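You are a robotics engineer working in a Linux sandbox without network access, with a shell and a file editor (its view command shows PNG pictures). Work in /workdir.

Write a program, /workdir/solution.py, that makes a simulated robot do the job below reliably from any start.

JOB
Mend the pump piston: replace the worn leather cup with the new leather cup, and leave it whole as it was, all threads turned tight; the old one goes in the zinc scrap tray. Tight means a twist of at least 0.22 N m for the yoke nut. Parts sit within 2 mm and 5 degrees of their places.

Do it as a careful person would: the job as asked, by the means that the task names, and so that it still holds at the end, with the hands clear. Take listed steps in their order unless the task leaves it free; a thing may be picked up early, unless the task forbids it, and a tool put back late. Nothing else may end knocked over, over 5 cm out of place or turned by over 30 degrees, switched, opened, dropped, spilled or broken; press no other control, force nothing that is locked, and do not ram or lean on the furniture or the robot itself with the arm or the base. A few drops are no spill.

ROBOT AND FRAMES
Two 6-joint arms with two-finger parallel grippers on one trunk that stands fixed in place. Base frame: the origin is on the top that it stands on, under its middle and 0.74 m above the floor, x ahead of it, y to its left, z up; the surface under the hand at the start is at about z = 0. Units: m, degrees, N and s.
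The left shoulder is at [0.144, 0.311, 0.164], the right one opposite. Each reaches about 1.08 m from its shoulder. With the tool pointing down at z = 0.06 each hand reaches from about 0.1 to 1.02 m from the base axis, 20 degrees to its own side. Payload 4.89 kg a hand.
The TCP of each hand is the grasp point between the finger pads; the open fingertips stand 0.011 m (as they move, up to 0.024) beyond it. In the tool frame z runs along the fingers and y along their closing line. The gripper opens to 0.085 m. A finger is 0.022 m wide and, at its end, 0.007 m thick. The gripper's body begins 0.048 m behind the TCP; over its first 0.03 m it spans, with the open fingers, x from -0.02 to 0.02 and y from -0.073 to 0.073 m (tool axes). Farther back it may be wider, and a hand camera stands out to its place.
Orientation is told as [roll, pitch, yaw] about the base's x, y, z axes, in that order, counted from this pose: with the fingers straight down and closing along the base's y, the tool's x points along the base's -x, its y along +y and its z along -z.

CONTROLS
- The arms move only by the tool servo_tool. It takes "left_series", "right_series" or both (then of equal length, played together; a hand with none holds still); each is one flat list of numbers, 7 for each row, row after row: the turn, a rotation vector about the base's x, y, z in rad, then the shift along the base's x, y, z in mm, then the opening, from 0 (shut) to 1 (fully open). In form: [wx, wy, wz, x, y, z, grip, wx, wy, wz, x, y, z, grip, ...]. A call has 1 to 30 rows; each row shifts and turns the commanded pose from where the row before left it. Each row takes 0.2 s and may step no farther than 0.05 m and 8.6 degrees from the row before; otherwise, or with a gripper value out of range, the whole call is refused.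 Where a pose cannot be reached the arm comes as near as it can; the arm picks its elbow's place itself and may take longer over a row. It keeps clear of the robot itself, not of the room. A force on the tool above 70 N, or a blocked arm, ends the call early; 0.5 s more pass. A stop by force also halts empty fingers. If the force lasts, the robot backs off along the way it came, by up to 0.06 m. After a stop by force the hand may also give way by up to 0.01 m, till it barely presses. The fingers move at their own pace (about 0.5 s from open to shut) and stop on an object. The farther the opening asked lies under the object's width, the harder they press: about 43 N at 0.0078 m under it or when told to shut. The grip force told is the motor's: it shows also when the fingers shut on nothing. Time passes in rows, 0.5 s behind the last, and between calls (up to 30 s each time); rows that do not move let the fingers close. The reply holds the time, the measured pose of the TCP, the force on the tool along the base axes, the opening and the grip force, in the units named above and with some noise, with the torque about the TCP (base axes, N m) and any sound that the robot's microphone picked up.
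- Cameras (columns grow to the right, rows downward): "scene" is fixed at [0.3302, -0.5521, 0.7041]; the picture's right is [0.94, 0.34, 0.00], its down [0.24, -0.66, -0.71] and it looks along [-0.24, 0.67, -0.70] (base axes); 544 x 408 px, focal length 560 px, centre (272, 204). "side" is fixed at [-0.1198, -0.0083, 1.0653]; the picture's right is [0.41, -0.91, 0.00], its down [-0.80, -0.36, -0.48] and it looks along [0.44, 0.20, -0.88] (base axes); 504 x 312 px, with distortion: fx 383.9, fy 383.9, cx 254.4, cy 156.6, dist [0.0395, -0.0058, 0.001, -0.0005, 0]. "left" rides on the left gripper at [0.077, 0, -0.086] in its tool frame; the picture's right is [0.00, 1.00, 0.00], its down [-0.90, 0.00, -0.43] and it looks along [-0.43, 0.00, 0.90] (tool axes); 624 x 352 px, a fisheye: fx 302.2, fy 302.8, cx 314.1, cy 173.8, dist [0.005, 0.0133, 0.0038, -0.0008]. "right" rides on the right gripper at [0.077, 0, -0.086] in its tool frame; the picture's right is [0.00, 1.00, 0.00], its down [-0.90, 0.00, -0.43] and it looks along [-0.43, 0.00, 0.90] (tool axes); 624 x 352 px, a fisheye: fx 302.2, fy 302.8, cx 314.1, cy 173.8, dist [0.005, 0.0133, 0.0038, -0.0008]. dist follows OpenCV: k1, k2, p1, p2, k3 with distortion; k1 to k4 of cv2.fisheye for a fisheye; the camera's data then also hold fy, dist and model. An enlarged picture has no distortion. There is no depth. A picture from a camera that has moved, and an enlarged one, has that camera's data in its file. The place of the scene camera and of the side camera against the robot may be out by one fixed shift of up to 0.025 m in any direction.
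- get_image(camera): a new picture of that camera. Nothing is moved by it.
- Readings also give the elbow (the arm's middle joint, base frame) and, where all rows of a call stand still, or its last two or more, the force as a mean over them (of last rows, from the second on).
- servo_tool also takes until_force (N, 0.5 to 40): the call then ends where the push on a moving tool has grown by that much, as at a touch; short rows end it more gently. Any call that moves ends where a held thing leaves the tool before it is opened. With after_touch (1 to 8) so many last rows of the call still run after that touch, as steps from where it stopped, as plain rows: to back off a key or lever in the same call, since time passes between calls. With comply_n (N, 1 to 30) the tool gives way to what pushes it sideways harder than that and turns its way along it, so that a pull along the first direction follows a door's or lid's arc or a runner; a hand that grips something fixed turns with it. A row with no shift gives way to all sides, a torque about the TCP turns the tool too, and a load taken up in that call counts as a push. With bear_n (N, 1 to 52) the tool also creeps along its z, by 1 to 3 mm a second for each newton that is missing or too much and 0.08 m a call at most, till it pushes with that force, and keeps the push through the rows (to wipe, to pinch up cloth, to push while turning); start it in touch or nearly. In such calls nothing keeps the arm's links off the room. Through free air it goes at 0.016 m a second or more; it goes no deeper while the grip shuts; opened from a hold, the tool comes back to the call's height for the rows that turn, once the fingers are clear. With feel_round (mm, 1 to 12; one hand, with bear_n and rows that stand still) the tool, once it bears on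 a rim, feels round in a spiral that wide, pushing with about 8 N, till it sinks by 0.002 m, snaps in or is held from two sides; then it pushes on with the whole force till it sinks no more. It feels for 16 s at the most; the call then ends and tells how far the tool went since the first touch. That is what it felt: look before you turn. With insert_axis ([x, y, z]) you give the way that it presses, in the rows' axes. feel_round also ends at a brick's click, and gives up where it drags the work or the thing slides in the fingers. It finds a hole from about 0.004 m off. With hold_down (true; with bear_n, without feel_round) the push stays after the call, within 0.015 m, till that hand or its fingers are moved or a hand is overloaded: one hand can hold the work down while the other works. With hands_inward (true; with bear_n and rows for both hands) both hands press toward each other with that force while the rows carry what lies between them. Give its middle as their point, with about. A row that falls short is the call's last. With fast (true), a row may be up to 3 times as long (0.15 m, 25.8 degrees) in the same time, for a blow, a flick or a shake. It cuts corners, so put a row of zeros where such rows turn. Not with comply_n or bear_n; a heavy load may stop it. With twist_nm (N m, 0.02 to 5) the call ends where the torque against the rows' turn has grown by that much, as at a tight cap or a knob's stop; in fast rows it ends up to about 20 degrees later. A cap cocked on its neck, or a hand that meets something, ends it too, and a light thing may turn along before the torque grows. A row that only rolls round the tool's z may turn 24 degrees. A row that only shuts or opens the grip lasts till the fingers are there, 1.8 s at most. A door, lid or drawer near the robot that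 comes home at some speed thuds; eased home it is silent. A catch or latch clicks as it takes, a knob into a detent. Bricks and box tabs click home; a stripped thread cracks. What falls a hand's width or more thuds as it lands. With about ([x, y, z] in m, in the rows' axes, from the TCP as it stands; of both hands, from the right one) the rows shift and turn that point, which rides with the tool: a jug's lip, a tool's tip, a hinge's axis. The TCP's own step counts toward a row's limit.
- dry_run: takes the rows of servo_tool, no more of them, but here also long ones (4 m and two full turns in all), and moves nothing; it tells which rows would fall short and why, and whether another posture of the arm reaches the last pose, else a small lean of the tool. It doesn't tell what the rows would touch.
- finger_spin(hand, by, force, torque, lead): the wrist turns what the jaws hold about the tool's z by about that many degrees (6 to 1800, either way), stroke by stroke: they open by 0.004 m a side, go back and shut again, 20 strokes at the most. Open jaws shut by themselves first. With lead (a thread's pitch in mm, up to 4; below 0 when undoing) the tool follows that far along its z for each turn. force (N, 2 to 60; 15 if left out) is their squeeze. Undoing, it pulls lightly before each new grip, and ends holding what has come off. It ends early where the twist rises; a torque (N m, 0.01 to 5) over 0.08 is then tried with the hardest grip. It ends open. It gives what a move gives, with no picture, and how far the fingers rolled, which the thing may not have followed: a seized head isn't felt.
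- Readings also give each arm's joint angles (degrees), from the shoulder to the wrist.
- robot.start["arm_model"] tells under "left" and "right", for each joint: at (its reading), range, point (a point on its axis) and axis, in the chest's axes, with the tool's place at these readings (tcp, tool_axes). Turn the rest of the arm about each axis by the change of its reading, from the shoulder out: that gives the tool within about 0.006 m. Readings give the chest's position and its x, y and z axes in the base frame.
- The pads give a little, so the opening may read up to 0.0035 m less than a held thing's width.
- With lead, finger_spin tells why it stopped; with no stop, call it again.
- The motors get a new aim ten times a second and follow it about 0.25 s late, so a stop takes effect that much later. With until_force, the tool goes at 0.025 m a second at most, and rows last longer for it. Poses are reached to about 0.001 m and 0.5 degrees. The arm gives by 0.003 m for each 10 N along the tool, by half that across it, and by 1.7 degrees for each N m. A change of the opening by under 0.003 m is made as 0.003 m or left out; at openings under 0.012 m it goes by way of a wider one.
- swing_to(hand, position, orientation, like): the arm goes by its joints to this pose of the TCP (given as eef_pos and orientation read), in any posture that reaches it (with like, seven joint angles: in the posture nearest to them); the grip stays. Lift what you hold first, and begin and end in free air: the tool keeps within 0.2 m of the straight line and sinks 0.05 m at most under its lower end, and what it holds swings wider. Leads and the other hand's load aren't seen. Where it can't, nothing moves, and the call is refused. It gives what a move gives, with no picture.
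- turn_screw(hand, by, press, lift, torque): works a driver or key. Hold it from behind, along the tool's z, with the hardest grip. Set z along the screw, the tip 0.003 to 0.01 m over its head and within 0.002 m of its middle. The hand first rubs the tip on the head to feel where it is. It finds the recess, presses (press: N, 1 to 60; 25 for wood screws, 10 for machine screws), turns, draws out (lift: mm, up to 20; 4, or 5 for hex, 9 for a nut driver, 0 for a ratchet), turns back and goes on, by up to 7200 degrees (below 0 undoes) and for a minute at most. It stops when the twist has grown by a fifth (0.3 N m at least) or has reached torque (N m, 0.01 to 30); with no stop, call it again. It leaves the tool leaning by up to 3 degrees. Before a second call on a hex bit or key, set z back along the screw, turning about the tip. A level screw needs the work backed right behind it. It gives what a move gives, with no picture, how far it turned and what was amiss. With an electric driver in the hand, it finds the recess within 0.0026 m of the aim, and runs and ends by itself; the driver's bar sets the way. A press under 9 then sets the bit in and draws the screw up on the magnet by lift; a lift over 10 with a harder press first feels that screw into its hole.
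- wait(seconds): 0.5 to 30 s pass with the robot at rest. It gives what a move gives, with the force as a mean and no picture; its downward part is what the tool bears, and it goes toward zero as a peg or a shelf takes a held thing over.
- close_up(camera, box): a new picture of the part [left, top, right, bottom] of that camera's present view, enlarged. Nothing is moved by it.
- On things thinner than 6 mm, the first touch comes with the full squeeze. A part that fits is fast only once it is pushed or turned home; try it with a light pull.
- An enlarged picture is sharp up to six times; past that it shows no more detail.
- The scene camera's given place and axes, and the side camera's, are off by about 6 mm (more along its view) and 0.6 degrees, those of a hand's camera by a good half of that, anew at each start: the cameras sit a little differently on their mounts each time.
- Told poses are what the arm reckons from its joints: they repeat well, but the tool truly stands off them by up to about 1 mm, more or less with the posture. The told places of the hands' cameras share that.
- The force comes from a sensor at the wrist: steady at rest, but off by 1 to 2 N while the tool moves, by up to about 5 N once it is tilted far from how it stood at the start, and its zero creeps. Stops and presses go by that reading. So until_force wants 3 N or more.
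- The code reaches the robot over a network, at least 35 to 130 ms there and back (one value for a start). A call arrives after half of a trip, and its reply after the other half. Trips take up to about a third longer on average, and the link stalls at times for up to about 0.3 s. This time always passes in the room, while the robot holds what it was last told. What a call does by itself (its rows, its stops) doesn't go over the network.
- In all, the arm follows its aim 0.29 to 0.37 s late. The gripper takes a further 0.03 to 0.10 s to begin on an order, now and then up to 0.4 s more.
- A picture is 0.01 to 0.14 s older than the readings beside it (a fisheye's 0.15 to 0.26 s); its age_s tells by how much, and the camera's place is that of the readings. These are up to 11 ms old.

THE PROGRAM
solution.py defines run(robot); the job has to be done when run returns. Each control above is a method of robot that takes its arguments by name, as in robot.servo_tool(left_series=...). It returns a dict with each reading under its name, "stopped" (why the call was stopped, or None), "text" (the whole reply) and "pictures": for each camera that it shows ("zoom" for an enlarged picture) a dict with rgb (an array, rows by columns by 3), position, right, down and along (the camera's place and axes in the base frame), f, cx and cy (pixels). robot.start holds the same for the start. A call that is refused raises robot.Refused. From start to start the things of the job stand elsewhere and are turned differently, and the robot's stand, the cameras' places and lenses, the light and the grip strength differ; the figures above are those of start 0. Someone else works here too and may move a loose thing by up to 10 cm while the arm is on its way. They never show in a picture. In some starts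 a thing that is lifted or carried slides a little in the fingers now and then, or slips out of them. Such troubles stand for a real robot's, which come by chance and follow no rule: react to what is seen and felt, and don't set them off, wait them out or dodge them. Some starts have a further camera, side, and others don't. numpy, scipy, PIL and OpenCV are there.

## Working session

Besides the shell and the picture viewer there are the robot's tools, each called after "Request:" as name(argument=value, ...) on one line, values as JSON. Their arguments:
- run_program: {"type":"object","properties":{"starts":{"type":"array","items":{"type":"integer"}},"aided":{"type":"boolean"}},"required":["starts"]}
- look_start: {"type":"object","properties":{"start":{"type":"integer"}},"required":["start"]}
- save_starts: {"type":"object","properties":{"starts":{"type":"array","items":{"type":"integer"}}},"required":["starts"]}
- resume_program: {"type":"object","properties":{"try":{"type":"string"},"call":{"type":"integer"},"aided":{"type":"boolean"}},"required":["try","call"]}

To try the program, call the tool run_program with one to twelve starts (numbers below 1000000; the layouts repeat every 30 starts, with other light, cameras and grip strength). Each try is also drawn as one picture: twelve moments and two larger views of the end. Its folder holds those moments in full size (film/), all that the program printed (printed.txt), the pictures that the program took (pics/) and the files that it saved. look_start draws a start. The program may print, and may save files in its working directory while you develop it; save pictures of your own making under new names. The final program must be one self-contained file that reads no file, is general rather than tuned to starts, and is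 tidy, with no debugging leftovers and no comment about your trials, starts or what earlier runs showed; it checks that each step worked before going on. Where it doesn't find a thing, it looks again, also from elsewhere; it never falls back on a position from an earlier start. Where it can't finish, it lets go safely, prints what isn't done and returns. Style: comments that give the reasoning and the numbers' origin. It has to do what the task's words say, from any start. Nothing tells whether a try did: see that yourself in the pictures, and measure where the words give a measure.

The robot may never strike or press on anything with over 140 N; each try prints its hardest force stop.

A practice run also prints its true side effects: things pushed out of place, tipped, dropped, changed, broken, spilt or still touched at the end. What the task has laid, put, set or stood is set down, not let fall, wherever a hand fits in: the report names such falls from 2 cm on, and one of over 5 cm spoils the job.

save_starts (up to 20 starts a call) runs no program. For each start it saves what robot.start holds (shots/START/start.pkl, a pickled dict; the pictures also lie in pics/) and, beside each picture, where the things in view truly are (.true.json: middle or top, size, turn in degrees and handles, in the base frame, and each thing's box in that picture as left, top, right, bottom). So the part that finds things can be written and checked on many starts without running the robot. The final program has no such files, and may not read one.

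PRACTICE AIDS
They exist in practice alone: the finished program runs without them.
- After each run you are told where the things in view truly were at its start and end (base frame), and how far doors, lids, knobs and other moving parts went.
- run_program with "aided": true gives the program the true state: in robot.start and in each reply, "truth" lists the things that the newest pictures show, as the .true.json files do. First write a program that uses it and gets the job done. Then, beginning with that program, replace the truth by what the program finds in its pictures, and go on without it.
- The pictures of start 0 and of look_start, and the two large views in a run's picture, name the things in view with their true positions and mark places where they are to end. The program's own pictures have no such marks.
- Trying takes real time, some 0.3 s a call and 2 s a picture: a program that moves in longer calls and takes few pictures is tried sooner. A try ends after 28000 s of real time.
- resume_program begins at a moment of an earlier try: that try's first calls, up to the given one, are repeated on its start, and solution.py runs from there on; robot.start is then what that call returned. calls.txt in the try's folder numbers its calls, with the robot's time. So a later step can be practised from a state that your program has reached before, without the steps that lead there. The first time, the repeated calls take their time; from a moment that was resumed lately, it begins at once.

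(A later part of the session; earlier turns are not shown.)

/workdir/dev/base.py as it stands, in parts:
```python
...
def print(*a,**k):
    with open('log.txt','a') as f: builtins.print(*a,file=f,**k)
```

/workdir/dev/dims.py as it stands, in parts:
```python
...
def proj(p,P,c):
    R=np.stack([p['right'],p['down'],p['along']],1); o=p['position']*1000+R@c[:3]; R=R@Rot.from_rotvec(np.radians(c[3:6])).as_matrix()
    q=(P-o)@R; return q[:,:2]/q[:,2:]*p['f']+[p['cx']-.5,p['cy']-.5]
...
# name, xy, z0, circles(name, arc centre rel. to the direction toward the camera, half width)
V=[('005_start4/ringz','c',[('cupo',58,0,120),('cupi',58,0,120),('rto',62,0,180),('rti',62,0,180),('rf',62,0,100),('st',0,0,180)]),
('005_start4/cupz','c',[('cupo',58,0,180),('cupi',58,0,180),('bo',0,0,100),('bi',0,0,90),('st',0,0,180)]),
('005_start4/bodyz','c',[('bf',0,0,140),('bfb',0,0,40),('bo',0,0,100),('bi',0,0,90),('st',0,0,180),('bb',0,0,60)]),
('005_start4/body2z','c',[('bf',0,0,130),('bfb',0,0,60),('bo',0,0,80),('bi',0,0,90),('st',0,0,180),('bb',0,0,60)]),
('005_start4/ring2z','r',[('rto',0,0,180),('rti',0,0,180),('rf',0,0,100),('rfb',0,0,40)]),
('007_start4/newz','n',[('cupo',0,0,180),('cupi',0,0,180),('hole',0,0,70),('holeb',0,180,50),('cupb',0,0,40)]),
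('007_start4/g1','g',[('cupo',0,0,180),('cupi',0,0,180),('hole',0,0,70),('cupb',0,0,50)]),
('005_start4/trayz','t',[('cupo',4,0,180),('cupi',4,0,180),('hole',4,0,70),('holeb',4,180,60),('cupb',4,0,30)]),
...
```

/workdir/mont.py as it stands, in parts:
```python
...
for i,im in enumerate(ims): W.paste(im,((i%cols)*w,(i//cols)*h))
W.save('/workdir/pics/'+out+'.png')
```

```bash
cd /workdir; mkdir -p src; cat > src/a_head.py <<'E'
"""Replace the worn leather cup of a pump piston that stands in a vice.

From the bottom up the piston is: brass body with boss and stud, leather cup (mouth up),
spreader ring (flange down), yoke nut. The program unscrews the nut, sets nut and ring on the
bench, lays the worn cup in the tray, fits the new cup, and puts ring and nut back.

Everything is found with the hand cameras, by fitting the edges of 3-D models to the pictures.
Lengths are in metres and angles in degrees unless a comment says otherwise.
"""
from collections import namedtuple

import cv2
import numpy as np
from scipy import ndimage
from scipy.spatial.transform import Rotation

MM = 0.001
UP = np.array([0.0, 0.0, 1.0])


class GiveUp(Exception):
    """A step could not be done, even after trying again."""


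class Lost(Exception):
    """The part is no longer in the fingers."""


def turn(roll=0.0, pitch=0.0, yaw=0.0):
    return Rotation.from_euler("xyz", [roll, pitch, yaw], degrees=True).as_matrix()


def unit(v):
    return v / np.maximum(np.linalg.norm(v, axis=-1, keepdims=True), 1e-12)


def wrap(angle, period=360.0):
    return (angle + period / 2) % period - period / 2


def apart(a, b):
    """Distance between two points as seen from above."""
    return float(np.hypot(a[0] - b[0], a[1] - b[1]))


class Pose(namedtuple("Pose", "p axes")):
    """A frame: its origin and its three axes as columns. a @ b is b given in the frame a."""

    def __matmul__(self, other):
        return Pose(self.p + self.axes @ other.p, self.axes @ other.axes)

    def inverse(self):
        return Pose(-self.axes.T @ self.p, self.axes.T)

    def apply(self, points):
        return points @ self.axes.T + self.p

    def nudged(self, step):
        """Shifted by step[:3] and turned about its origin by the rotation vector step[3:] (rad)."""
        return Pose(self.p + step[:3], Rotation.from_rotvec(step[3:]).as_matrix() @ self.axes)

    @property
    def tilt(self):
        return float(np.degrees(np.arccos(np.clip(self.axes[2, 2], -1, 1))))

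    @property
    def yaw(self):
        return float(np.degrees(np.arctan2(-self.axes[0, 1], self.axes[1, 1])))


def upright(xy, z=0.0, yaw=0.0):
    return Pose(np.array([xy[0], xy[1], z], float), turn(yaw=yaw))

E
cat > src/b_shapes.py <<'E'

# ---------------------------------------------------------------------------------------------
# Models of the things
# ---------------------------------------------------------------------------------------------

def loft(rings):
    """Outward-facing quads between successive rings of points; the last ring joins the first."""
    a = np.asarray(rings, float)
    b = np.roll(a, -1, axis=0)
    return np.stack([a, np.roll(a, -1, axis=1), np.roll(b, -1, axis=1), b], 2).reshape(-1, 4, 3)


def lathe(profile, sides=32):
    """A turned solid from its closed, anticlockwise (radius, height) profile."""
    angle = np.arange(sides) * 2 * np.pi / sides
    return loft([np.c_[r * np.cos(angle), r * np.sin(angle), np.full(sides, z)]
                 for r, z in profile])


def block(profile):
    """Like lathe, for a rectangular solid with a (half length, half width, height) profile."""
    return loft([[(x, y, z), (-x, y, z), (-x, -y, z), (x, -y, z)] for x, y, z in profile])


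class Shape:
    """A solid made of quads (given in mm); it tells which of its edges a camera would see."""

    def __init__(self, *solids):
        quads = np.concatenate(solids) * MM
        normals = np.cross(quads[:, 2] - quads[:, 0], quads[:, 3] - quads[:, 1])
        solid = np.linalg.norm(normals, axis=1) > 1e-12
        self.quads, self.normals = quads[solid], unit(normals[solid])
        self.points = np.unique(self.quads.reshape(-1, 3).round(7), axis=0)
        self.middle = (self.points.min(0) + self.points.max(0)) / 2
        self.radius = np.linalg.norm(self.points - self.middle, axis=1).max()
        faces = {}
        for index, quad in enumerate(self.quads.round(7).tolist()):
            for a, b in zip(quad, quad[1:] + quad[:1]):
                if a != b:
                    faces.setdefault(tuple(sorted((tuple(a), tuple(b)))), []).append(index)
        self.ends = np.array([edge for edge, pair in faces.items() if len(pair) == 2])
        self.sides = np.array([pair for pair in faces.values() if len(pair) == 2])
        # Faces that meet at over 40 degrees differ enough in shade to show a line.
        self.crease = np.prod(self.normals[self.sides], axis=1).sum(1) < np.cos(np.radians(40))

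    def edges(self, pose, eye, count=240):
        """Up to count points on the visible creases and outline, and the edges' directions."""
        eye = pose.inverse().apply(eye)
        front = ((eye - self.quads[:, 0]) * self.normals).sum(1) > 0
        facing = front[self.sides].sum(1)
        ends = self.ends[(facing == 1) | (self.crease & (facing == 2))]
        along = ends[:, 1] - ends[:, 0]
        length = np.linalg.norm(along, axis=1)
        run = np.cumsum(length)
        marks = (np.arange(count) + 0.5) * run[-1] / count
        edge = np.searchsorted(run, marks)
        points = ends[edge, 1] - along[edge] * ((run[edge] - marks) / length[edge])[:, None]
        # A point is hidden if, seen from the eye, it is a positive mix of a triangle's corners
        # whose shares add up to more than one.
        quads = self.quads[front] - eye
        triangles = np.concatenate([quads[:, :3], quads[:, [0, 2, 3]]])
        triangles = triangles[np.abs(np.linalg.det(triangles)) > 1e-13]
        shares = (points - eye) @ np.linalg.inv(triangles)
        seen = ~((shares.min(2) > -1e-9) & (shares.sum(2) > 1.001)).any(0)
        return points[seen], unit(along[edge][seen])


def yoke_nut():
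    lug = block([(0, 0, 15), (7, 3, 15), (7, 3, 39.5), (0, 0, 39.5)])
    pin = lathe([(0, -11), (4, -11), (4, 11), (0, 11)], 16) @ turn(roll=90).T
    body = lathe([(5.4, 0), (18, 0), (18, 16), (5.4, 16)], 12)
    return np.concatenate([body, lug + [0, 14, 0], lug - [0, 14, 0], pin + [0, 0, 33]])


# The parts' dimensions in mm, measured in enlarged pictures. Each origin is the middle of the
# part's foot; the body's is on the bench under it.
BODY = lathe([(0, 46), (25, 46), (25, 58), (12, 58), (12, 84), (10, 86), (5, 86), (5, 101),
              (4, 102), (0, 102)])
CUP = lathe([(12.6, 0), (26.5, 0), (28.5, 17), (25.4, 17), (24, 4), (12.6, 4)])
RING = lathe([(12.4, 0), (23.5, 0), (23.5, 5), (17.5, 5), (17.5, 28), (12.4, 28)])
NUT = yoke_nut()
TRAY = block([(0, 0, 0), (55, 65, 0), (55, 65, 22), (52, 62, 22), (52, 62, 4), (0, 0, 4)])

E
cat > src/c_vision.py <<'E'

# ---------------------------------------------------------------------------------------------
# Pictures
# ---------------------------------------------------------------------------------------------

DIRECTIONS = 12  # edge directions told apart when searching


class View:
    """A picture and its camera. mount is the camera's true pose in the frame told for it."""

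    def __init__(self, picture, mount):
        self.rgb = np.asarray(picture["rgb"], np.float32)
        axes = np.stack([picture[key] for key in ("right", "down", "along")], axis=1)
        self.told = Pose(np.asarray(picture["position"], float), axes)
        self.mount = mount
        self.focal = np.array([picture["f"], picture.get("fy", picture["f"])])
        self.centre = np.array([picture["cx"], picture["cy"]]) - 0.5
        self.fisheye = picture["dist"] if picture.get("model") == "fisheye" else None
        self.size = np.array(self.rgb.shape[1::-1])
        self.maps = {}

    @property
    def camera(self):
        return self.told @ self.mount

    def bent(self, angle):
        """The fisheye's image radius, in focal lengths, of a ray at this angle (rad)."""
        return angle * (1 + sum(k * angle ** (2 * i + 2) for i, k in enumerate(self.fisheye)))

    def project(self, points, mount=None):
        camera = self.camera if mount is None else self.told @ mount
        q = (points - camera.p) @ camera.axes
        if self.fisheye is None:
            return q[..., :2] / np.maximum(q[..., 2:], MM) * self.focal + self.centre
        angle = np.arctan2(np.linalg.norm(q[..., :2], axis=-1, keepdims=True), q[..., 2:])
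        return unit(q[..., :2]) * self.bent(np.minimum(angle, 1.6)) * self.focal + self.centre

    def on_plane(self, pixels, z):
        """Where the rays through these pixels meet the level z."""
        q = (pixels - self.centre) / self.focal
        if self.fisheye is not None:
            angles = np.linspace(0, 1.5, 300)
            radius = np.linalg.norm(q, axis=-1, keepdims=True)
            q = unit(q) * np.tan(np.interp(radius, self.bent(angles), angles))
        camera = self.camera
        rays = q @ camera.axes[:, :2].T + camera.axes[:, 2]
        return camera.p + rays * (z - camera.p[2]) / np.minimum(rays[..., 2:], -1e-3)

    def scale(self, point):
        """Pixels per metre at this point."""
        return self.focal[0] / np.linalg.norm(point - self.camera.p)

    def inside(self, pixels, margin=0):
        return ((pixels >= margin) & (pixels <= self.size - 1 - margin)).all(-1)

    def lookup(self, image, pixels, *layer):
        """The values of an image (or of layers of it) at the pixels; zero outside the picture."""
        u, v = np.moveaxis(np.clip(np.rint(pixels), 0, self.size - 1).astype(int), -1, 0)
        return image[(*layer, v, u)] * self.inside(pixels)

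    def outline(self, pose, points, tangents):
        """A model's edge points in the picture, and the edges' normals there."""
        pixels = self.project(pose.apply(points))
        along = unit(self.project(pose.apply(points + 0.1 * MM * tangents)) - pixels)
        return pixels, np.c_[-along[:, 1], along[:, 0]]

    def edge_maps(self, reach):
        """Per direction, how clearly (0 to 1) an edge runs within reach pixels of each pixel."""
        if reach not in self.maps:
            blur = max(0.7, 0.4 * reach)
            image = cv2.GaussianBlur(np.log(self.rgb + 20), (0, 0), blur)
            dv, du = np.gradient(image * (blur + 0.7), axis=(0, 1))
            uu, uv, vv = (du * du).sum(2), (du * dv).sum(2), (dv * dv).sum(2)
            disc = cv2.getStructuringElement(cv2.MORPH_ELLIPSE, (reach // 2 * 2 + 1,) * 2)
            maps = []
            for angle in np.arange(DIRECTIONS) * 2 * np.pi / DIRECTIONS:
                # Signed agreement with the direction; steps of under some 7 % in brightness fade.
                agree = ((uu - vv) * np.cos(angle) + 2 * uv * np.sin(angle)) / (uu + vv + 0.06 ** 2)
                spread = cv2.dilate(np.maximum(agree, 0).astype(np.float32) ** 2, disc)
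                maps.append(cv2.GaussianBlur(spread, (0, 0), blur))
            self.maps[reach] = np.array(maps)
        return self.maps[reach]

    def colour(self, shape, pose):
        """The median colour of what the model covers in the picture."""
        mask = np.zeros(self.rgb.shape[:2], np.uint8)
        for quad in np.rint(self.project(pose.apply(shape.quads))).astype(np.int32):
            cv2.fillConvexPoly(mask, quad, 1)
        return np.median(self.rgb[mask > 0], axis=0) if mask.any() else np.zeros(3)


def grid(radius, step, first=(1, 0, 0), second=(0, 1, 0)):
    """Shifts that fill a disc, level unless two other directions are given."""
    n = int(np.ceil(radius / step))
    a, b = np.mgrid[-n:n + 1, -n:n + 1].reshape(2, -1) * step
    keep = np.hypot(a, b) <= radius + step / 2
    return np.outer(a[keep], first) + np.outer(b[keep], second)


def search(view, shape, poses, shifts, step):
    """Slide the model from each pose by all the shifts; returns (score, pose), the best first."""
    scale = view.scale(poses[0].apply(shape.middle))
    maps = view.edge_maps(int(np.clip(round(step * scale), 1, 12)))
    found = []
    for pose in poses:
        pixels, normals = view.outline(pose, *shape.edges(pose, view.camera.p, 120))
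        angle = np.arctan2(normals[:, 1], normals[:, 0])
        layer = np.rint(angle * DIRECTIONS / np.pi).astype(int) % DIRECTIONS
        middle = pose.apply(shape.middle)
        moved = view.project(middle + shifts) - view.project(middle)
        scores = view.lookup(maps, pixels + moved[:, None], layer).mean(1)
        best = scores.argmax()
        found.append((scores[best], Pose(pose.p + shifts[best], pose.axes)))
    return sorted(found, key=lambda item: -item[0])


def nearest_edges(view, pixels, normals, reach):
    """For each point, how far along its normal the picture's edge lies, and how clear it is."""
    offsets = np.arange(-np.ceil(reach) - 1.5, np.ceil(reach) + 1.6, 0.5)
    line = pixels[:, None] + offsets[:, None] * normals[:, None]
    sideways = (normals[:, ::-1] * [1, -1])[:, None]
    profile = np.mean([cv2.remap(view.rgb, (line + k * sideways).astype(np.float32), None,
                                 cv2.INTER_LINEAR, borderMode=cv2.BORDER_REPLICATE)
                       for k in (-2, -1, 0, 1, 2)], axis=0)
    slope = np.linalg.norm(ndimage.gaussian_filter1d(profile, 2.0, 1, 1, mode="nearest"), axis=2)
    contrast = slope / (profile.mean(2) + 20)
    before, here, after = slope[:, :-2], slope[:, 1:-1], slope[:, 2:]
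    # 0.02 per half pixel is a few times the slope that grain and wood figure give.
    clear = (contrast ** 2 / (contrast ** 2 + 0.02 ** 2))[:, 1:-1] * ((here > before) & (here >= after))
    best = (clear * np.exp(-0.5 * (offsets[1:-1] / reach) ** 2)).argmax(1)
    before, here, after, clear = (a[np.arange(len(best)), best] for a in (before, here, after, clear))
    peak = np.clip(0.25 * (after - before) / np.maximum(2 * here - before - after, 1e-6), -0.25, 0.25)
    return offsets[best + 1] + peak, clear * view.inside(pixels, 2)


Fit = namedtuple("Fit", "support pose")


def refine(views, shape, pose, slack, mount_slack=(0, 0)):
    """Pull the model's edges onto those in the pictures, by robust least squares.

    slack says how uncertain the pose is: x, y, z in mm, then turns about these axes. With
    mount_slack (mm, degrees) the views' common camera mount is corrected too. The result's
    support is the share of the model's edges that the pictures confirm.
    """
    sigma = np.r_[slack, np.repeat(mount_slack, 3)] * np.tile(np.repeat([MM, np.pi / 180], 3), 2)
    free = np.flatnonzero(sigma)
    start, first_mount = pose, views[0].mount
    x = np.zeros(12)

    def pixels_at(view, points, x):
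        return view.project(start.nudged(x[:6]).apply(points), first_mount.nudged(x[6:]))

    for reach in np.array([2.0, 1.5, 1.2, 0.9, 0.7, 0.5, 0.5]) * MM:
        rows, misses, weights, hits = [], [], [], []
        for view in views:
            points, tangents = shape.edges(pose, view.camera.p)
            pixels, normals = view.outline(pose, points, tangents)
            span = max(2.0, reach * view.scale(pose.apply(shape.middle)))
            miss, clear = nearest_edges(view, pixels, normals, span)
            slopes = [((pixels_at(view, points, x + 1e-5 * np.eye(12)[i]) - pixels) * normals).sum(1)
                      for i in free]
            rows.append(np.transpose(slopes) * sigma[free] / 1e-5 / span)
            misses.append(miss / span)
            weights.append(clear)
            hits.append(clear * (np.abs(miss) < 0.7 * span))
        rows, misses, weights = map(np.concatenate, (rows, misses, weights))
        step = np.zeros(len(free))
        for _ in range(4):
            weighted = rows.T * (4 * weights / (1 + (2 * (misses - rows @ step)) ** 2) ** 2)
            step = np.linalg.solve(weighted @ rows + np.eye(len(free)),
                                   weighted @ misses - x[free] / sigma[free])
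        x[free] += step * sigma[free]
        pose = start.nudged(x[:6])
        for view in views:
            view.mount = first_mount.nudged(x[6:])
    return Fit(float(np.concatenate(hits).mean()), pose)

E
cat > dev/lib.py <<'E'
import glob,pickle,json,time,os
for _f in sorted(glob.glob('/workdir/src/*.py')): exec(compile(open(_f).read(),_f,'exec'))
EYE=Pose(np.zeros(3),np.eye(3))
np.set_printoptions(suppress=True,linewidth=160)
def LP(f): return pickle.load(open('/workdir/runs/'+f+'.pkl','rb'))
def draw(view,shape,pose,im=None,col=(0,255,0)):
    if im is None: im=view.rgb.astype(np.uint8)[:,:,::-1].copy()
    px,n=view.outline(pose,*shape.edges(pose,view.camera.p,400))
    for u in px: cv2.circle(im,tuple(np.rint(u*8).astype(int).tolist()),8,col,-1,cv2.LINE_AA,3)
    return im
def sheet(name,ims,cols,w=400):
    ims=[cv2.resize(i,(w,int(i.shape[0]*w/i.shape[1])),interpolation=cv2.INTER_AREA) for i in ims]; h=max(i.shape[0] for i in ims)
    W=np.zeros((h*((len(ims)+cols-1)//cols),w*cols,3),np.uint8)
    for k,i in enumerate(ims): W[k//cols*h:k//cols*h+i.shape[0],k%cols*w:k%cols*w+w]=i
    cv2.imwrite('/workdir/pics/'+name+'.png',W)
def fm(m): return (m.p*1000).round(2).tolist(),np.degrees(Rotation.from_matrix(m.axes).as_rotvec()).round(2).tolist()
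E
cat > dev/t1.py <<'E'
exec(open('/workdir/dev/lib.py').read())
S=Shape(CUP+[0,0,58],RING+[0,0,62],NUT+[0,0,90],BODY)
ims=[];M={}
for run,c in (('009_start6',(.3,0)),('009_start9',(.3,.05)),('009_start18',(.2,-.05))):
    t=time.time()
    vs=[View(LP(f'{run}/cal{i}'),EYE) for i in range(6)]
    A=[];b=[]
    for v in vs:
        s,p=search(v,S,[upright(c)],grid(.012,.001),.001)[0]
        f=refine([v],S,p,(3,3,3,0,0,3)); print(round(s,2),round(f.support,2),((f.pose.p-[*c,0])*1000).round(1),round(f.pose.yaw,1))
        A.append(np.c_[np.eye(3)[:,:2],-v.told.axes]); b.append(f.pose.p)
    x=np.linalg.lstsq(np.vstack(A),np.concatenate(b),rcond=None)[0]
    for v in vs: v.mount=Pose(x[2:],np.eye(3))
    f=refine(vs,S,upright(x[:2]),(3,3,0.5,0,0,3),(3,.4)); print(run,round(f.support,2),fm(f.pose),fm(vs[0].mount),time.time()-t)
    M[run]=(tuple(vs[0].mount),tuple(f.pose))
    ims+=[draw(v,S,f.pose) for v in vs[1:3]]
pickle.dump(M,open('/workdir/dev/M.pkl','wb'))
sheet('m1',ims[:3],3,624)
E
python3 dev/t1.py
```

```text
0.83 0.82 [-1.5  3.8  1. ] 0.5
0.82 0.75 [-1.3  3.7  0.4] -0.8
0.83 0.76 [-3.2 -3.   1.3] -1.9
0.77 0.8 [ 3.1 -4.8  0.6] 0.7
0.83 0.88 [ 2.9 -4.6  1.1] 0.4
0.75 0.78 [4.8 1.9 1.2] -2.1
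009_start6 0.77 ([300.81, -0.47, 0.01], [0.0, 0.0, -0.96]) ([-4.04, 2.45, 2.03], [0.25, -0.02, -0.0]) 1.8982255458831787
0.81 0.79 [ 0.6 -0.   1.9] 0.8
0.81 0.81 [ 0.8 -0.3  1.2] -0.1
0.83 0.8 [1.2 1.5 2. ] -2.2
0.82 0.77 [-0.3  2.2  1.7] -0.4
0.86 0.78 [-0.4  1.9  2.3] -1.4
0.8 0.76 [-1.2  0.5  1.6] -2.1
009_start9 0.76 ([300.07, 50.97, 0.02], [0.0, 0.0, 0.8]) ([1.71, -0.73, 1.6], [0.16, -0.16, -0.07]) 1.8227119445800781
0.8 0.76 [ 2.8  0.8 -2.3] -0.2
0.78 0.76 [ 2.7  0.5 -3.4] -0.7
0.81 0.75 [-1.8  2.5 -3. ] 1.9
0.81 0.8 [-3.6 -2.2 -3.5] -0.2
0.82 0.79 [-3.4 -2.  -2.3] -0.2
0.76 0.76 [ 1.1 -3.5 -2.7] 1.6
009_start18 0.75 ([199.64, -50.64, -0.02], [0.0, 0.0, 1.55]) ([-1.35, -0.59, -3.88], [0.28, -0.01, 0.01]) 1.8048593997955322
```

View /workdir/pics/m1.png

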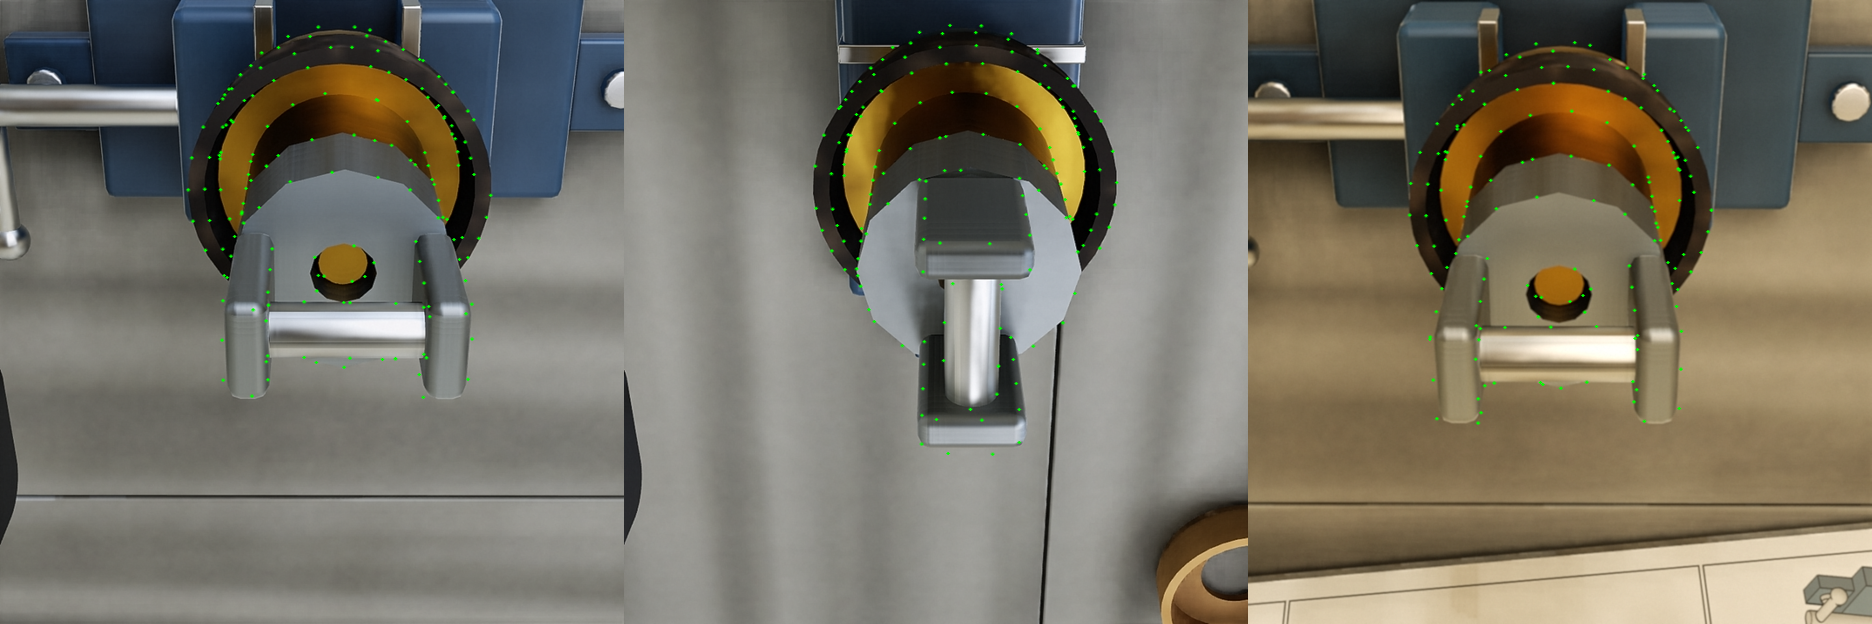

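```bash
cd /workdir; python3 - <<'E'
s=open('src/b_shapes.py').read()
a=s.index('def block'); b=s.index('class Shape')
s=s[:a]+'''def block(half_x, half_y, profile):
    """A block with round corners: a turned solid with its quarters drawn apart."""
    angle = np.radians(np.arange(15, 360, 30))
    arc = np.c_[np.cos(angle), np.sin(angle)] / np.cos(angle[0])
    return loft([np.c_[r * arc + (r > 0) * np.sign(arc) * [half_x, half_y], np.full(12, z)]
                 for r, z in profile])


'''+s[b:]
s=s.replace("lug = block([(0, 0, 15), (7, 3, 15), (7, 3, 39.5), (0, 0, 39.5)])","lug = block(5.5, 1.5, [(0, 16), (1.5, 16), (1.5, 38.9), (1.1, 39.6), (0.4, 40), (0, 40)])")
s=s.replace("block([(0, 0, 0), (55, 65, 0), (55, 65, 22), (52, 62, 22), (52, 62, 4), (0, 0, 4)])","block(47, 57, [(0, 0), (8, 0), (8, 22), (5, 22), (5, 4), (0, 4)])")
open('src/b_shapes.py','w').write(s)
E
cat > dev/t2.py <<'E'
exec(open('/workdir/dev/lib.py').read())
D=dict(hole=12.6,cb=26,cm=27.5,cmz=8,ci=25.4,cf=24,cfz=4,rh=12.4,rf=23.5,rfz=5,rs=17.5,nh=5.4,nz=16,lx=5.5,ly=1.5,lc=14,pr=4,pz=33,bf=25,bfb=48,bo=12,boz=84,bi=10,biz=86,st=4,stz=102,co=28.5)
def models(D):
    d=type('d',(),D)
    cup=lathe([(d.hole,0),(d.cb,0),(d.cm,d.cmz),(d.co,17),(d.ci,17),(d.cf,d.cfz),(d.hole,d.cfz)])
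    ring=lathe([(d.rh,0),(d.rf,0),(d.rf,d.rfz),(d.rs,d.rfz),(d.rs,28),(d.rh,28)])
    lug=block(d.lx,d.ly,[(0,d.nz),(1.5,d.nz),(1.5,38.9),(1.1,39.6),(.4,40),(0,40)])
    nut=np.concatenate([lathe([(d.nh,0),(18,0),(18,d.nz),(d.nh,d.nz)],12),lug+[0,d.lc,0],lug-[0,d.lc,0],lathe([(0,-11),(d.pr,-11),(d.pr,11),(0,11)],16)@turn(roll=90).T+[0,0,d.pz]])
    body=lathe([(0,d.bfb),(d.bf,d.bfb),(d.bf,58),(d.bo,58),(d.bo,d.boz),(d.bi,d.biz),(5,d.biz),(5,d.stz-1),(d.st,d.stz),(0,d.stz)])
    c,r,n=cup+[0,0,58],ring+[0,0,62],nut+[0,0,90]
    return dict(cup=[cup],ring=[ring],nut=[nut],s0=[body],s1=[body,c],s2=[body,c,r],s3=[body,c,r,n])
M=pickle.load(open('/workdir/dev/M.pkl','rb'))
G=[[[View(LP(f'{run}/cal{i}'),Pose(*m)) for i in (1,2,3,4,5)],'s3',Pose(p[0],np.eye(3))] for run,(m,p) in M.items()]
m4=EYE.nudged(np.array([-.0012,.002,-.0035,.002,0,0]))
S={k:Shape(*v) for k,v in models(D).items()}
vs=[View(LP('005_start4/'+n),m4) for n in('bodyz','body2z')]
f=refine(vs,S['s0'],upright((.3,.1)),(1,1,0,0,0,0),(3,.3)); f=refine(vs,S['s0'],f.pose,(1,1,0,0,0,0),(3,.3)); m4=vs[0].mount; print(f.support,fm(m4),fm(f.pose)); G.append([vs,'s0',f.pose])
for n,k,p in (('005_start4/ringz','s2',upright((.3,.1))),('005_start4/cupz','s1',upright((.3,.1))),('005_start4/ring2z','ring',upright((.4,.13))),('005_start4/nutz','nut',upright((.4,.02))),('007_start4/newz','cup',upright((.243,.285))),('007_start4/g1','cup',upright((.243,.285))),('007_start4/g2','cup',upright((.243,.285),.118)),('007_start4/g4','nut',upright((.3,.1),.124))):
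    v=View(LP(n),m4); p=search(v,S[k],[p],grid(.006,.001),.001)[0][1]; G.append([[v],k,p])
def refit():
    for g in G:
        f=refine(g[0],S[g[1]],g[2],*(((2,2,0,0,0,0),(2,.3)) if len(g[0])>1 else ((2,2,.3,0,0,2*(g[1]=='nut')),))); g[2]=f.pose; print(round(f.support,2),end=' ')
    print()
def cost(S):
    c=0
    for vs,k,p in G:
        if k in S:
            for v in vs:
                px,n=v.outline(p,*S[k].edges(p,v.camera.p,500)); miss,clear=nearest_edges(v,px,n,4); c+=(clear*np.exp(-(miss/2)**2)).mean()
    return c
for it,st in enumerate((.8,.4,.2,.1)):
    refit()
    for k in D:
        m0=models(D); m1=models({**D,k:D[k]+1}); ch=[n for n in m0 if not np.allclose(np.concatenate(m0[n]),np.concatenate(m1[n]))]
        if k in('hole','cf','cfz','rh','bf','bfb','bo','boz','bi','biz','cm','cmz'): ch.remove('s3')
        vals=[D[k]-st,D[k],D[k]+st]; D[k]=round(vals[np.argmax([cost({n:Shape(*models({**D,k:v})[n]) for n in ch}) for v in vals])],2)
    S={k:Shape(*v) for k,v in models(D).items()}
print(D); refit()
for g in G[:4]: print(fm(g[0][0].mount),fm(g[2]))
sheet('m1',[draw(G[i][0][-1],S[G[i][1]],G[i][2]) for i in (3,10,11)],3,624)
E
time python3 dev/t2.py
```

```text
0.8179433941841125 ([-2.64, 1.57, -4.8], [0.22, -0.07, 0.11]) ([299.12, 100.02, 0.0], [0.0, 0.0, 0.0])
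0.8 0.79 0.8 0.82 0.91 0.84 0.83 0.84 0.79 0.46 0.43 0.85 
0.86 0.85 0.84 0.87 0.91 0.87 0.87 0.84 0.84 0.42 0.36 0.85 
0.88 0.87 0.85 0.85 0.92 0.88 0.86 0.79 0.82 0.46 0.39 0.85 
0.89 0.87 0.88 0.86 0.93 0.88 0.86 0.8 0.86 0.48 0.41 0.78 
{'hole': 12.7, 'cb': 26.6, 'cm': 28.1, 'cmz': 8.5, 'ci': 25.4, 'cf': 24.1, 'cfz': 3.7, 'rh': 12.4, 'rf': 23.6, 'rfz': 6.0, 'rs': 17.4, 'nh': 5.3, 'nz': 16, 'lx': 5.1, 'ly': 1.5, 'lc': 14, 'pr': 3.9, 'pz': 32.8, 'bf': 25, 'bfb': 49.0, 'bo': 12, 'boz': 84.1, 'bi': 10, 'biz': 86, 'st': 3.8, 'stz': 101.5, 'co': 28.5}
0.9 0.86 0.85 0.86 0.93 0.87 0.87 0.8 0.85 0.46 0.39 0.84 
([-4.51, 2.4, 1.89], [0.23, 0.12, 0.05]) ([300.84, -0.56, 0.01], [0.0, 0.0, 0.0])
([1.39, -0.83, 1.58], [0.13, -0.06, -0.23]) ([300.07, 50.98, 0.02], [0.0, 0.0, 0.0])
([-1.38, -1.07, -3.83], [0.13, 0.01, 0.27]) ([199.65, -50.78, -0.02], [0.0, 0.0, 0.0])
([-3.36, 1.44, -4.88], [0.21, -0.1, 0.14]) ([298.93, 99.21, 0.0], [0.0, 0.0, 0.0])
real	2m13.247s
user	2m12.887s
sys	0m0.475s
```

View /workdir/pics/m1.png

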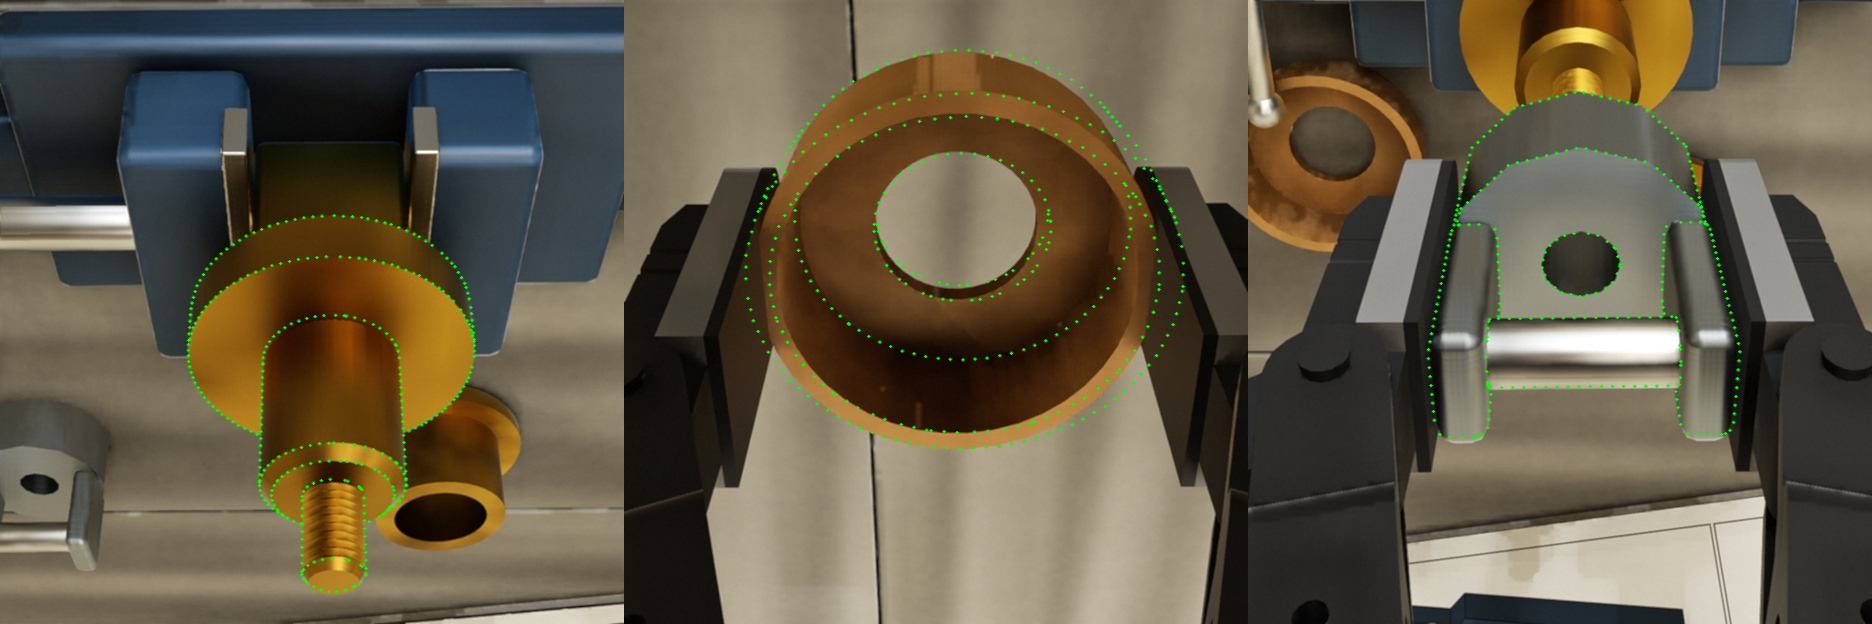

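```bash
cd /workdir; python3 - <<'E'
s=open('src/b_shapes.py').read()
a=s.index('def yoke_nut')
s=s[:a]+'''def yoke_nut():
    """A twelve-sided nut that carries two lugs with a pin between them, along its y."""
    body = lathe([(5.3, 0), (18, 0), (18, 16), (5.3, 16)], 12)
    lug = block(5.4, 1.4, [(0, 16), (1.5, 16), (1.5, 38.9), (1.1, 39.6), (0.4, 40), (0, 40)])
    pin = lathe([(0, -11), (3.95, -11), (3.95, 11), (0, 11)], 16) @ turn(roll=90).T
    return np.concatenate([body, lug + [0, 13.8, 0], lug - [0, 13.8, 0], pin + [0, 0, 33]])


# Tests on a colour's warmth and lightness against the bench's (see tint), set about half way
# between the values of the thing and of the bench.
def is_warm(warmth, lightness):
    return warmth > 0.35


def is_dark(warmth, lightness):
    return (lightness < -0.5) & (warmth > -0.4) & (warmth < 0.35)


def is_grey(warmth, lightness):
    return (lightness > -0.8) & (warmth > -0.45) & (warmth < 0.25)


class Thing:
    """What the program knows of a thing beforehand. All lengths are given in mm.

    period: the turn about its axis after which it looks the same (0 if it is round).
    seat: the height of its foot in the finished piston. grip: the height of the TCP over its
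    foot in a grasp. width: its width there. squeeze: the opening asked for to carry it.
    """

    def __init__(self, name, solid, colour, period=0, seat=0, grip=0, width=0, squeeze=0):
        self.name, self.solid, self.colour, self.period = name, solid, colour, period
        self.seat, self.grip, self.width, self.squeeze = np.array([seat, grip, width, squeeze]) * MM
        self.shape = Shape(solid)
        self.height = self.shape.points[:, 2].max()
        self.radius = np.hypot(*self.shape.points[:, :2].T).max()

    def turns(self, pose):
        """The pose, turned about the upright in steps of 10 degrees as far as that shows."""
        yaws = np.arange(-self.period / 2, self.period / 2, 10) if self.period else [0]
        return [Pose(pose.p, turn(yaw=yaw) @ pose.axes) for yaw in yaws]


# Dimensions in mm, measured in enlarged pictures. Each origin is the middle of the thing's foot;
# the body's is on the bench under it.
BODY = lathe([(0, 49), (25, 49), (25, 58), (12, 58), (12, 84), (10, 86), (5, 86), (5, 100.4),
              (3.8, 101.6), (0, 101.6)])
CUP = lathe([(12.7, 0), (26.6, 0), (28.1, 8.5), (28.5, 17), (25.4, 17), (24.1, 3.8), (12.7, 3.8)])
BOSS_TOP, STUD_TOP = 86 * MM, 102 * MM

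# The fingertips stand 18 to 22 mm beyond the TCP at these widths, so with these grip heights they
# end 4 mm over what lies below: the body's flange, the cup's rim, the ring.
# Rigid parts get the full squeeze; 7 mm under their width the leather cups get some 10 N.
WORN = Thing("worn leather cup", CUP, is_dark, seat=58, grip=22, width=57, squeeze=50)
NEW = Thing("new leather cup", CUP, is_warm, seat=58, grip=22, width=57, squeeze=50)
RING = Thing("spreader ring",
             lathe([(12.4, 0), (23.5, 0), (23.5, 6), (17.45, 6), (17.45, 28), (12.4, 28)]),
             is_warm, seat=62, grip=39, width=35, squeeze=24)
NUT = Thing("yoke nut", yoke_nut(), is_grey, period=180, seat=90, grip=26, width=36, squeeze=24)
TRAY = Thing("scrap tray", block(47, 57, [(0, 0), (8, 0), (8, 22), (5, 22), (5, 4), (0, 4)]),
             is_grey, period=180)


def piston(stack):
    """The body with these parts on it, as one thing."""
    solid = np.concatenate([BODY] + [part.solid + [0, 0, part.seat / MM] for part in stack])
    return Thing("piston", solid, None, period=180 if NUT in stack else 0)

'''
open('src/b_shapes.py','w').write(s)
s=open('src/a_head.py').read()
s=s.replace('''def upright(xy''','''ORIGIN = Pose(np.zeros(3), np.eye(3))


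def upright(xy''')
open('src/a_head.py','w').write(s)
E
cat > src/d_find.py <<'E'

# A right fit has a support of 0.7 to 0.95, a fit on something else rarely more than 0.5.
SURE = 0.6


def match(view, thing, pose, radius):
    """The best fit of a thing that stands like pose, turned any way, within radius of it."""
    step = max(MM, radius / 25)
    found = search(view, thing.shape, thing.turns(pose), grid(radius, step), step)
    slack = (3, 3, 0.5, 0, 0, 5 if thing.period else 0)
    return max((refine([view], thing.shape, guess, slack) for _, guess in found[:3]),
               key=lambda fit: fit.support)


def tint(rgb, bench):
    """Warmth (red against blue) and lightness as log ratios to the bench's colour.

    The bench stands in for a grey card, which takes out the camera's cast and brightness.
    """
    ratio = np.log((rgb + 10.0) / (bench + 10.0))
    return ratio[..., 0] - ratio[..., 2], ratio.mean(-1)


class Overhead(View):
    """A wide picture, redrawn as if the camera had looked straight down.

    It always shows the same patch of bench, all that both hands could work on, at the same scale.
    """

    LEFT, TOP, PIXEL, SIZE = -0.05, 0.55, 1.25 * MM, (560, 880)

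    def __init__(self, view):
        x, y, z = view.camera.p
        super().__init__({"rgb": np.zeros((*self.SIZE[::-1], 3)), "position": (x, y, z),
                          "right": (1, 0, 0), "down": (0, -1, 0), "along": (0, 0, -1),
                          "f": z / self.PIXEL, "cx": (x - self.LEFT) / self.PIXEL,
                          "cy": (self.TOP - y) / self.PIXEL}, ORIGIN)
        self.ground = self.on_plane(np.indices(self.SIZE).T, 0)
        source = view.project(self.ground).astype(np.float32)
        self.shown = view.inside(source)
        self.rgb = cv2.remap(view.rgb, source, None, cv2.INTER_LINEAR,
                             borderMode=cv2.BORDER_REPLICATE)
        # Between the arms' feet most of what shows is bare bench.
        between = (np.abs(self.ground[..., :2] - [0.2, 0]) < [0.15, 0.3]).all(-1)
        self.bench = np.median(self.rgb[between], axis=0)
        self.warmth, self.lightness = tint(cv2.medianBlur(self.rgb, 5), self.bench)
        # The limits take in the wood's figure and soft shadows, but not white paper.
        self.bare = (self.shown & (np.abs(self.warmth) < 0.16)
                     & (self.lightness > -0.6) & (self.lightness < 0.35))

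    def blobs(self, thing, before=None, count=12):
        """Where there are part-sized patches of the thing's colour; new ones count more."""
        local = cv2.medianBlur(self.rgb.astype(np.uint8), 81).astype(np.float32)
        likeness = np.minimum(np.hypot(*tint(self.rgb, local)) / 0.25, 1)
        likeness = likeness * (thing.colour or is_warm)(self.warmth, self.lightness) * self.shown
        if before is not None:
            change = np.hypot(self.warmth - before.warmth, self.lightness - before.lightness)
            likeness *= np.clip(change / 0.25, 0.3, 1)
        mass = ndimage.gaussian_filter(likeness, 14 * MM / self.PIXEL)
        v, u = np.nonzero((mass == ndimage.maximum_filter(mass, 25)) & (mass > 0.03))
        best = np.argsort(-mass[v, u])[:count]
        return self.on_plane(np.c_[u, v][best], thing.shape.middle[2])

    def guesses(self, thing, before=None):
        """Poses at which the thing may stand upright on the bench, the likeliest first."""
        if thing is TRAY:  # it has much the bench's colour, so its outline is sought everywhere
            places, radius, step = self.ground[56::112, 48::112].reshape(-1, 3), 0.1, 5 * MM
        else:
            places, radius, step = self.blobs(thing, before), 0.024, 1.5 * MM
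        found = [search(self, thing.shape, thing.turns(upright(place)), grid(radius, step), step)[0]
                 for place in places]
        return [pose for _, pose in sorted(found, key=lambda item: -item[0])]

    def room(self):
        """For each pixel, the distance to the nearest thing that is not bare bench."""
        return ndimage.distance_transform_edt(self.bare) * self.PIXEL

E
cat > src/e_hand.py <<'E'

# ---------------------------------------------------------------------------------------------
# The hands
# ---------------------------------------------------------------------------------------------

FINGERS_DOWN = np.diag([-1.0, 1.0, -1.0])  # the tool's axes at orientation [0, 0, 0]
WIDE_OPEN = 0.085
WRIST_OFFSET = 0.127  # the tool stands this far inward of the arm's plane (from arm_model)
WRIST_RANGE = 165     # of the last joint's 175 degrees either way
HIGH = 0.38           # a TCP height like those at the start, over everything on the bench

# Ways to rest the idle arm: its heading toward the other arm's side, and its reach. Each turns
# its bulky shoulder away from another part of the bench.
RESTS = ((0, 0.44), (25, 0.44), (-60, 0.22))
REST_HEIGHT = 0.58


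def place(xy, z, yaw=0.0, pitch=0.0):
    """A place of the tool: x, y, z, roll, pitch, yaw. Yaw counts on past 180, as the wrist does."""
    return np.array([xy[0], xy[1], z, 0.0, pitch, yaw])


def changed(where, dz=0.0, dyaw=0.0, z=None):
    return where + [0, 0, dz if z is None else z - where[2], 0, 0, dyaw]


def frame(where):
    """The hand's frame at a place: at the TCP, y along the closing line, z toward the wrist."""
    return Pose(where[:3], turn(*where[3:]))


def rows_between(start, end, opening, step, angle):
    """Rows of servo_tool from one place to another, none longer than step and angle."""
    change = end - start
    count = int(np.ceil(max(np.linalg.norm(change[:3]) / step, np.abs(change[3:]).sum() / angle, 1)))
    turns = Rotation.from_euler("xyz", np.linspace(start, end, count + 1)[:, 3:], degrees=True)
    return [[*spin, *(change[:3] / count / MM), min(opening / WIDE_OPEN, 1.0)]
            for spin in (turns[1:] * turns[:-1].inv()).as_rotvec()]


def flat(rows):
    return [float(value) for row in rows for value in row]


class Hand:
    """One arm with its gripper and camera."""

    def __init__(self, robot, side):
        self.robot, self.side, self.reply = robot, side, robot.start
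        self.inward = 1 if side == "right" else -1
        self.foot = np.add(robot.start["arm_model"][side]["point"][0], robot.start["chest position"])
        self.aim = self.measured
        self.opening = self.read("opening")
        self.lens = View(robot.start["pictures"][side], ORIGIN)
        self.lens_in_hand = self.pose.inverse() @ self.lens.told
        self.mount = ORIGIN
        self.axis = None  # the piston's axis as this arm reckons it; known once it is calibrated

    def read(self, name):
        return np.array(self.reply[f"{self.side}_{name}"], float)

    @property
    def measured(self):
        joints, (roll, pitch, yaw) = self.read("joint angles"), self.read("orientation")
        wound = self.inward * (joints[0] - joints[6])
        return np.r_[self.read("eef_pos"), roll, pitch, wound + wrap(yaw - wound)]

    @property
    def pose(self):
        return frame(self.measured)

    @property
    def holding(self):
        """Whether something keeps the fingers from the opening asked."""
        return self.read("opening") > self.opening + 1.2 * MM and self.read("finger_force") > 3

    def heading(self, xy):
        """The direction of the arm's plane with the tool over xy: the middle of its yaw range."""
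        bearing = np.arctan2(xy[1] - self.foot[1], xy[0] - self.foot[0])
        aside = np.arcsin(min(WRIST_OFFSET / max(apart(xy, self.foot), MM), 1))
        return np.degrees(bearing - self.inward * aside)

    def place_of(self, pose, near=None):
        """The place that gives the hand this frame, with the yaw nearest to near or mid-range."""
        roll, pitch, yaw = Rotation.from_matrix(pose.axes).as_euler("xyz", degrees=True)
        near = self.heading(pose.p) if near is None else near
        return np.r_[pose.p, roll, pitch, near + wrap(yaw - near)]

    def way_to_rest(self, rest):
        heading, reach = rest
        xy = self.foot + turn(yaw=self.inward * heading) @ [reach, self.inward * WRIST_OFFSET, 0]
        return [changed(self.aim, z=max(HIGH, self.aim[2])),
                place(xy, REST_HEIGHT, self.inward * heading)]

    def still(self, count=1):
        return rows_between(self.aim, self.aim, self.opening, 1, 1) * count

    def play(self, rows, end, **feel):
        """Run rows that lead to the place end. Returns why they were stopped, or None."""
        for first in range(0, len(rows), 30):
            series = {f"{self.side}_series": flat(rows[first:first + 30])}
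            self.reply = self.robot.servo_tool(**series, **feel)
            if self.reply["stopped"]:
                break
        stop = self.reply["stopped"]
        error = self.measured - end
        if stop or "bear_n" in feel or "comply_n" in feel:
            self.aim = self.measured
        elif np.linalg.norm(error[:3]) > 8 * MM or np.abs(error[3:]).max() > 5:
            self.aim, stop = self.measured, "the arm fell short"
        else:
            # Rows count from the commanded pose, about which the readings scatter by 0.5 mm.
            self.aim = end + 0.6 * error
        return stop

    def move(self, end, opening=None, step=0.04, angle=8.0, pause=0, **feel):
        """One straight move, with pause still rows behind it."""
        self.opening = self.opening if opening is None else opening
        rows = rows_between(self.aim, end, self.opening, step, angle)
        return self.play(rows + self.still(pause), end, **feel)

    def fingers(self, opening):
        return self.move(self.aim, opening)

    def picture(self, point=None, radius=None):
        """The whole view, or an enlarged picture of a ball round a point (None if out of view)."""
        if point is None:
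            return View(self.robot.get_image(camera=self.side)["pictures"][self.side], self.mount)
        self.lens.told, self.lens.mount = self.pose @ self.lens_in_hand, self.mount
        middle, size = self.lens.project(point), self.lens.size
        if not self.lens.inside(middle):
            return None
        half = np.clip(radius * self.lens.scale(point), 40, size.min() / 2)
        middle = np.clip(middle, half, size - half)
        box = [int(round(value)) for value in (*(middle - half), *(middle + half))]
        return View(self.robot.close_up(camera=self.side, box=box)["pictures"]["zoom"], self.mount)

E
cat > dev/t3.py <<'E'
exec(open('/workdir/dev/lib.py').read())
P=piston([WORN,RING,NUT]); ims=[]
for f in sorted(glob.glob('/workdir/runs/008*/sv0.pkl')):
    p=pickle.load(open(f,'rb')); T={t['name']:t for t in p['truth']}; t=time.time()
    o=Overhead(View(p,EYE)); out=[]
    for th,n in ((P,'yoke nut'),(NEW,'new leather cup'),(TRAY,'zinc scrap tray')):
        g=o.guesses(th); d=[apart(x.p,T[n]['centre']) for x in g]; k=int(np.argmax(np.array(d)<.02)); out.append((k,round(d[k]*1000),round(g[k].yaw)))
    print(f[14:26],out,round(time.time()-t,1))
    im=o.rgb.astype(np.uint8)[:,:,::-1].copy(); im[~o.bare]//=2; im[~o.bare,2]+=100; ims.append(im)
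sheet('m1',ims,6,280)
m4=EYE.nudged(np.r_[-.00336,.00144,-.00488,np.radians([.21,-.1,.14])])
for n,z in (('g1',0),('g2',.118)):
  for w in (51,52,53,54):
    v=View(LP('007_start4/'+n),m4); S=Shape(CUP*[1,w/57,1]); p=search(v,S,[upright((.243,.285),z,90)],grid(.006,.001),.001)[0][1]
    f=refine([v],S,p,(2,2,2,3,3,10)); print(w,round(f.support,2),fm(f.pose))
E
python3 dev/t3.py
```

```text
008_start0/s [(0, 2, 0), (0, 2, 0), (0, 1, 0)] 10.0Traceback (most recent call last):
  File "/workdir/dev/t3.py", line 7, in <module>
    g=o.guesses(th); d=[apart(x.p,T[n]['centre']) for x in g]; k=int(np.argmax(np.array(d)<.02)); out.append((k,round(d[k]*1000),round(g[k].yaw)))
                                  ~^^^
KeyError: 'zinc scrap tray'
```

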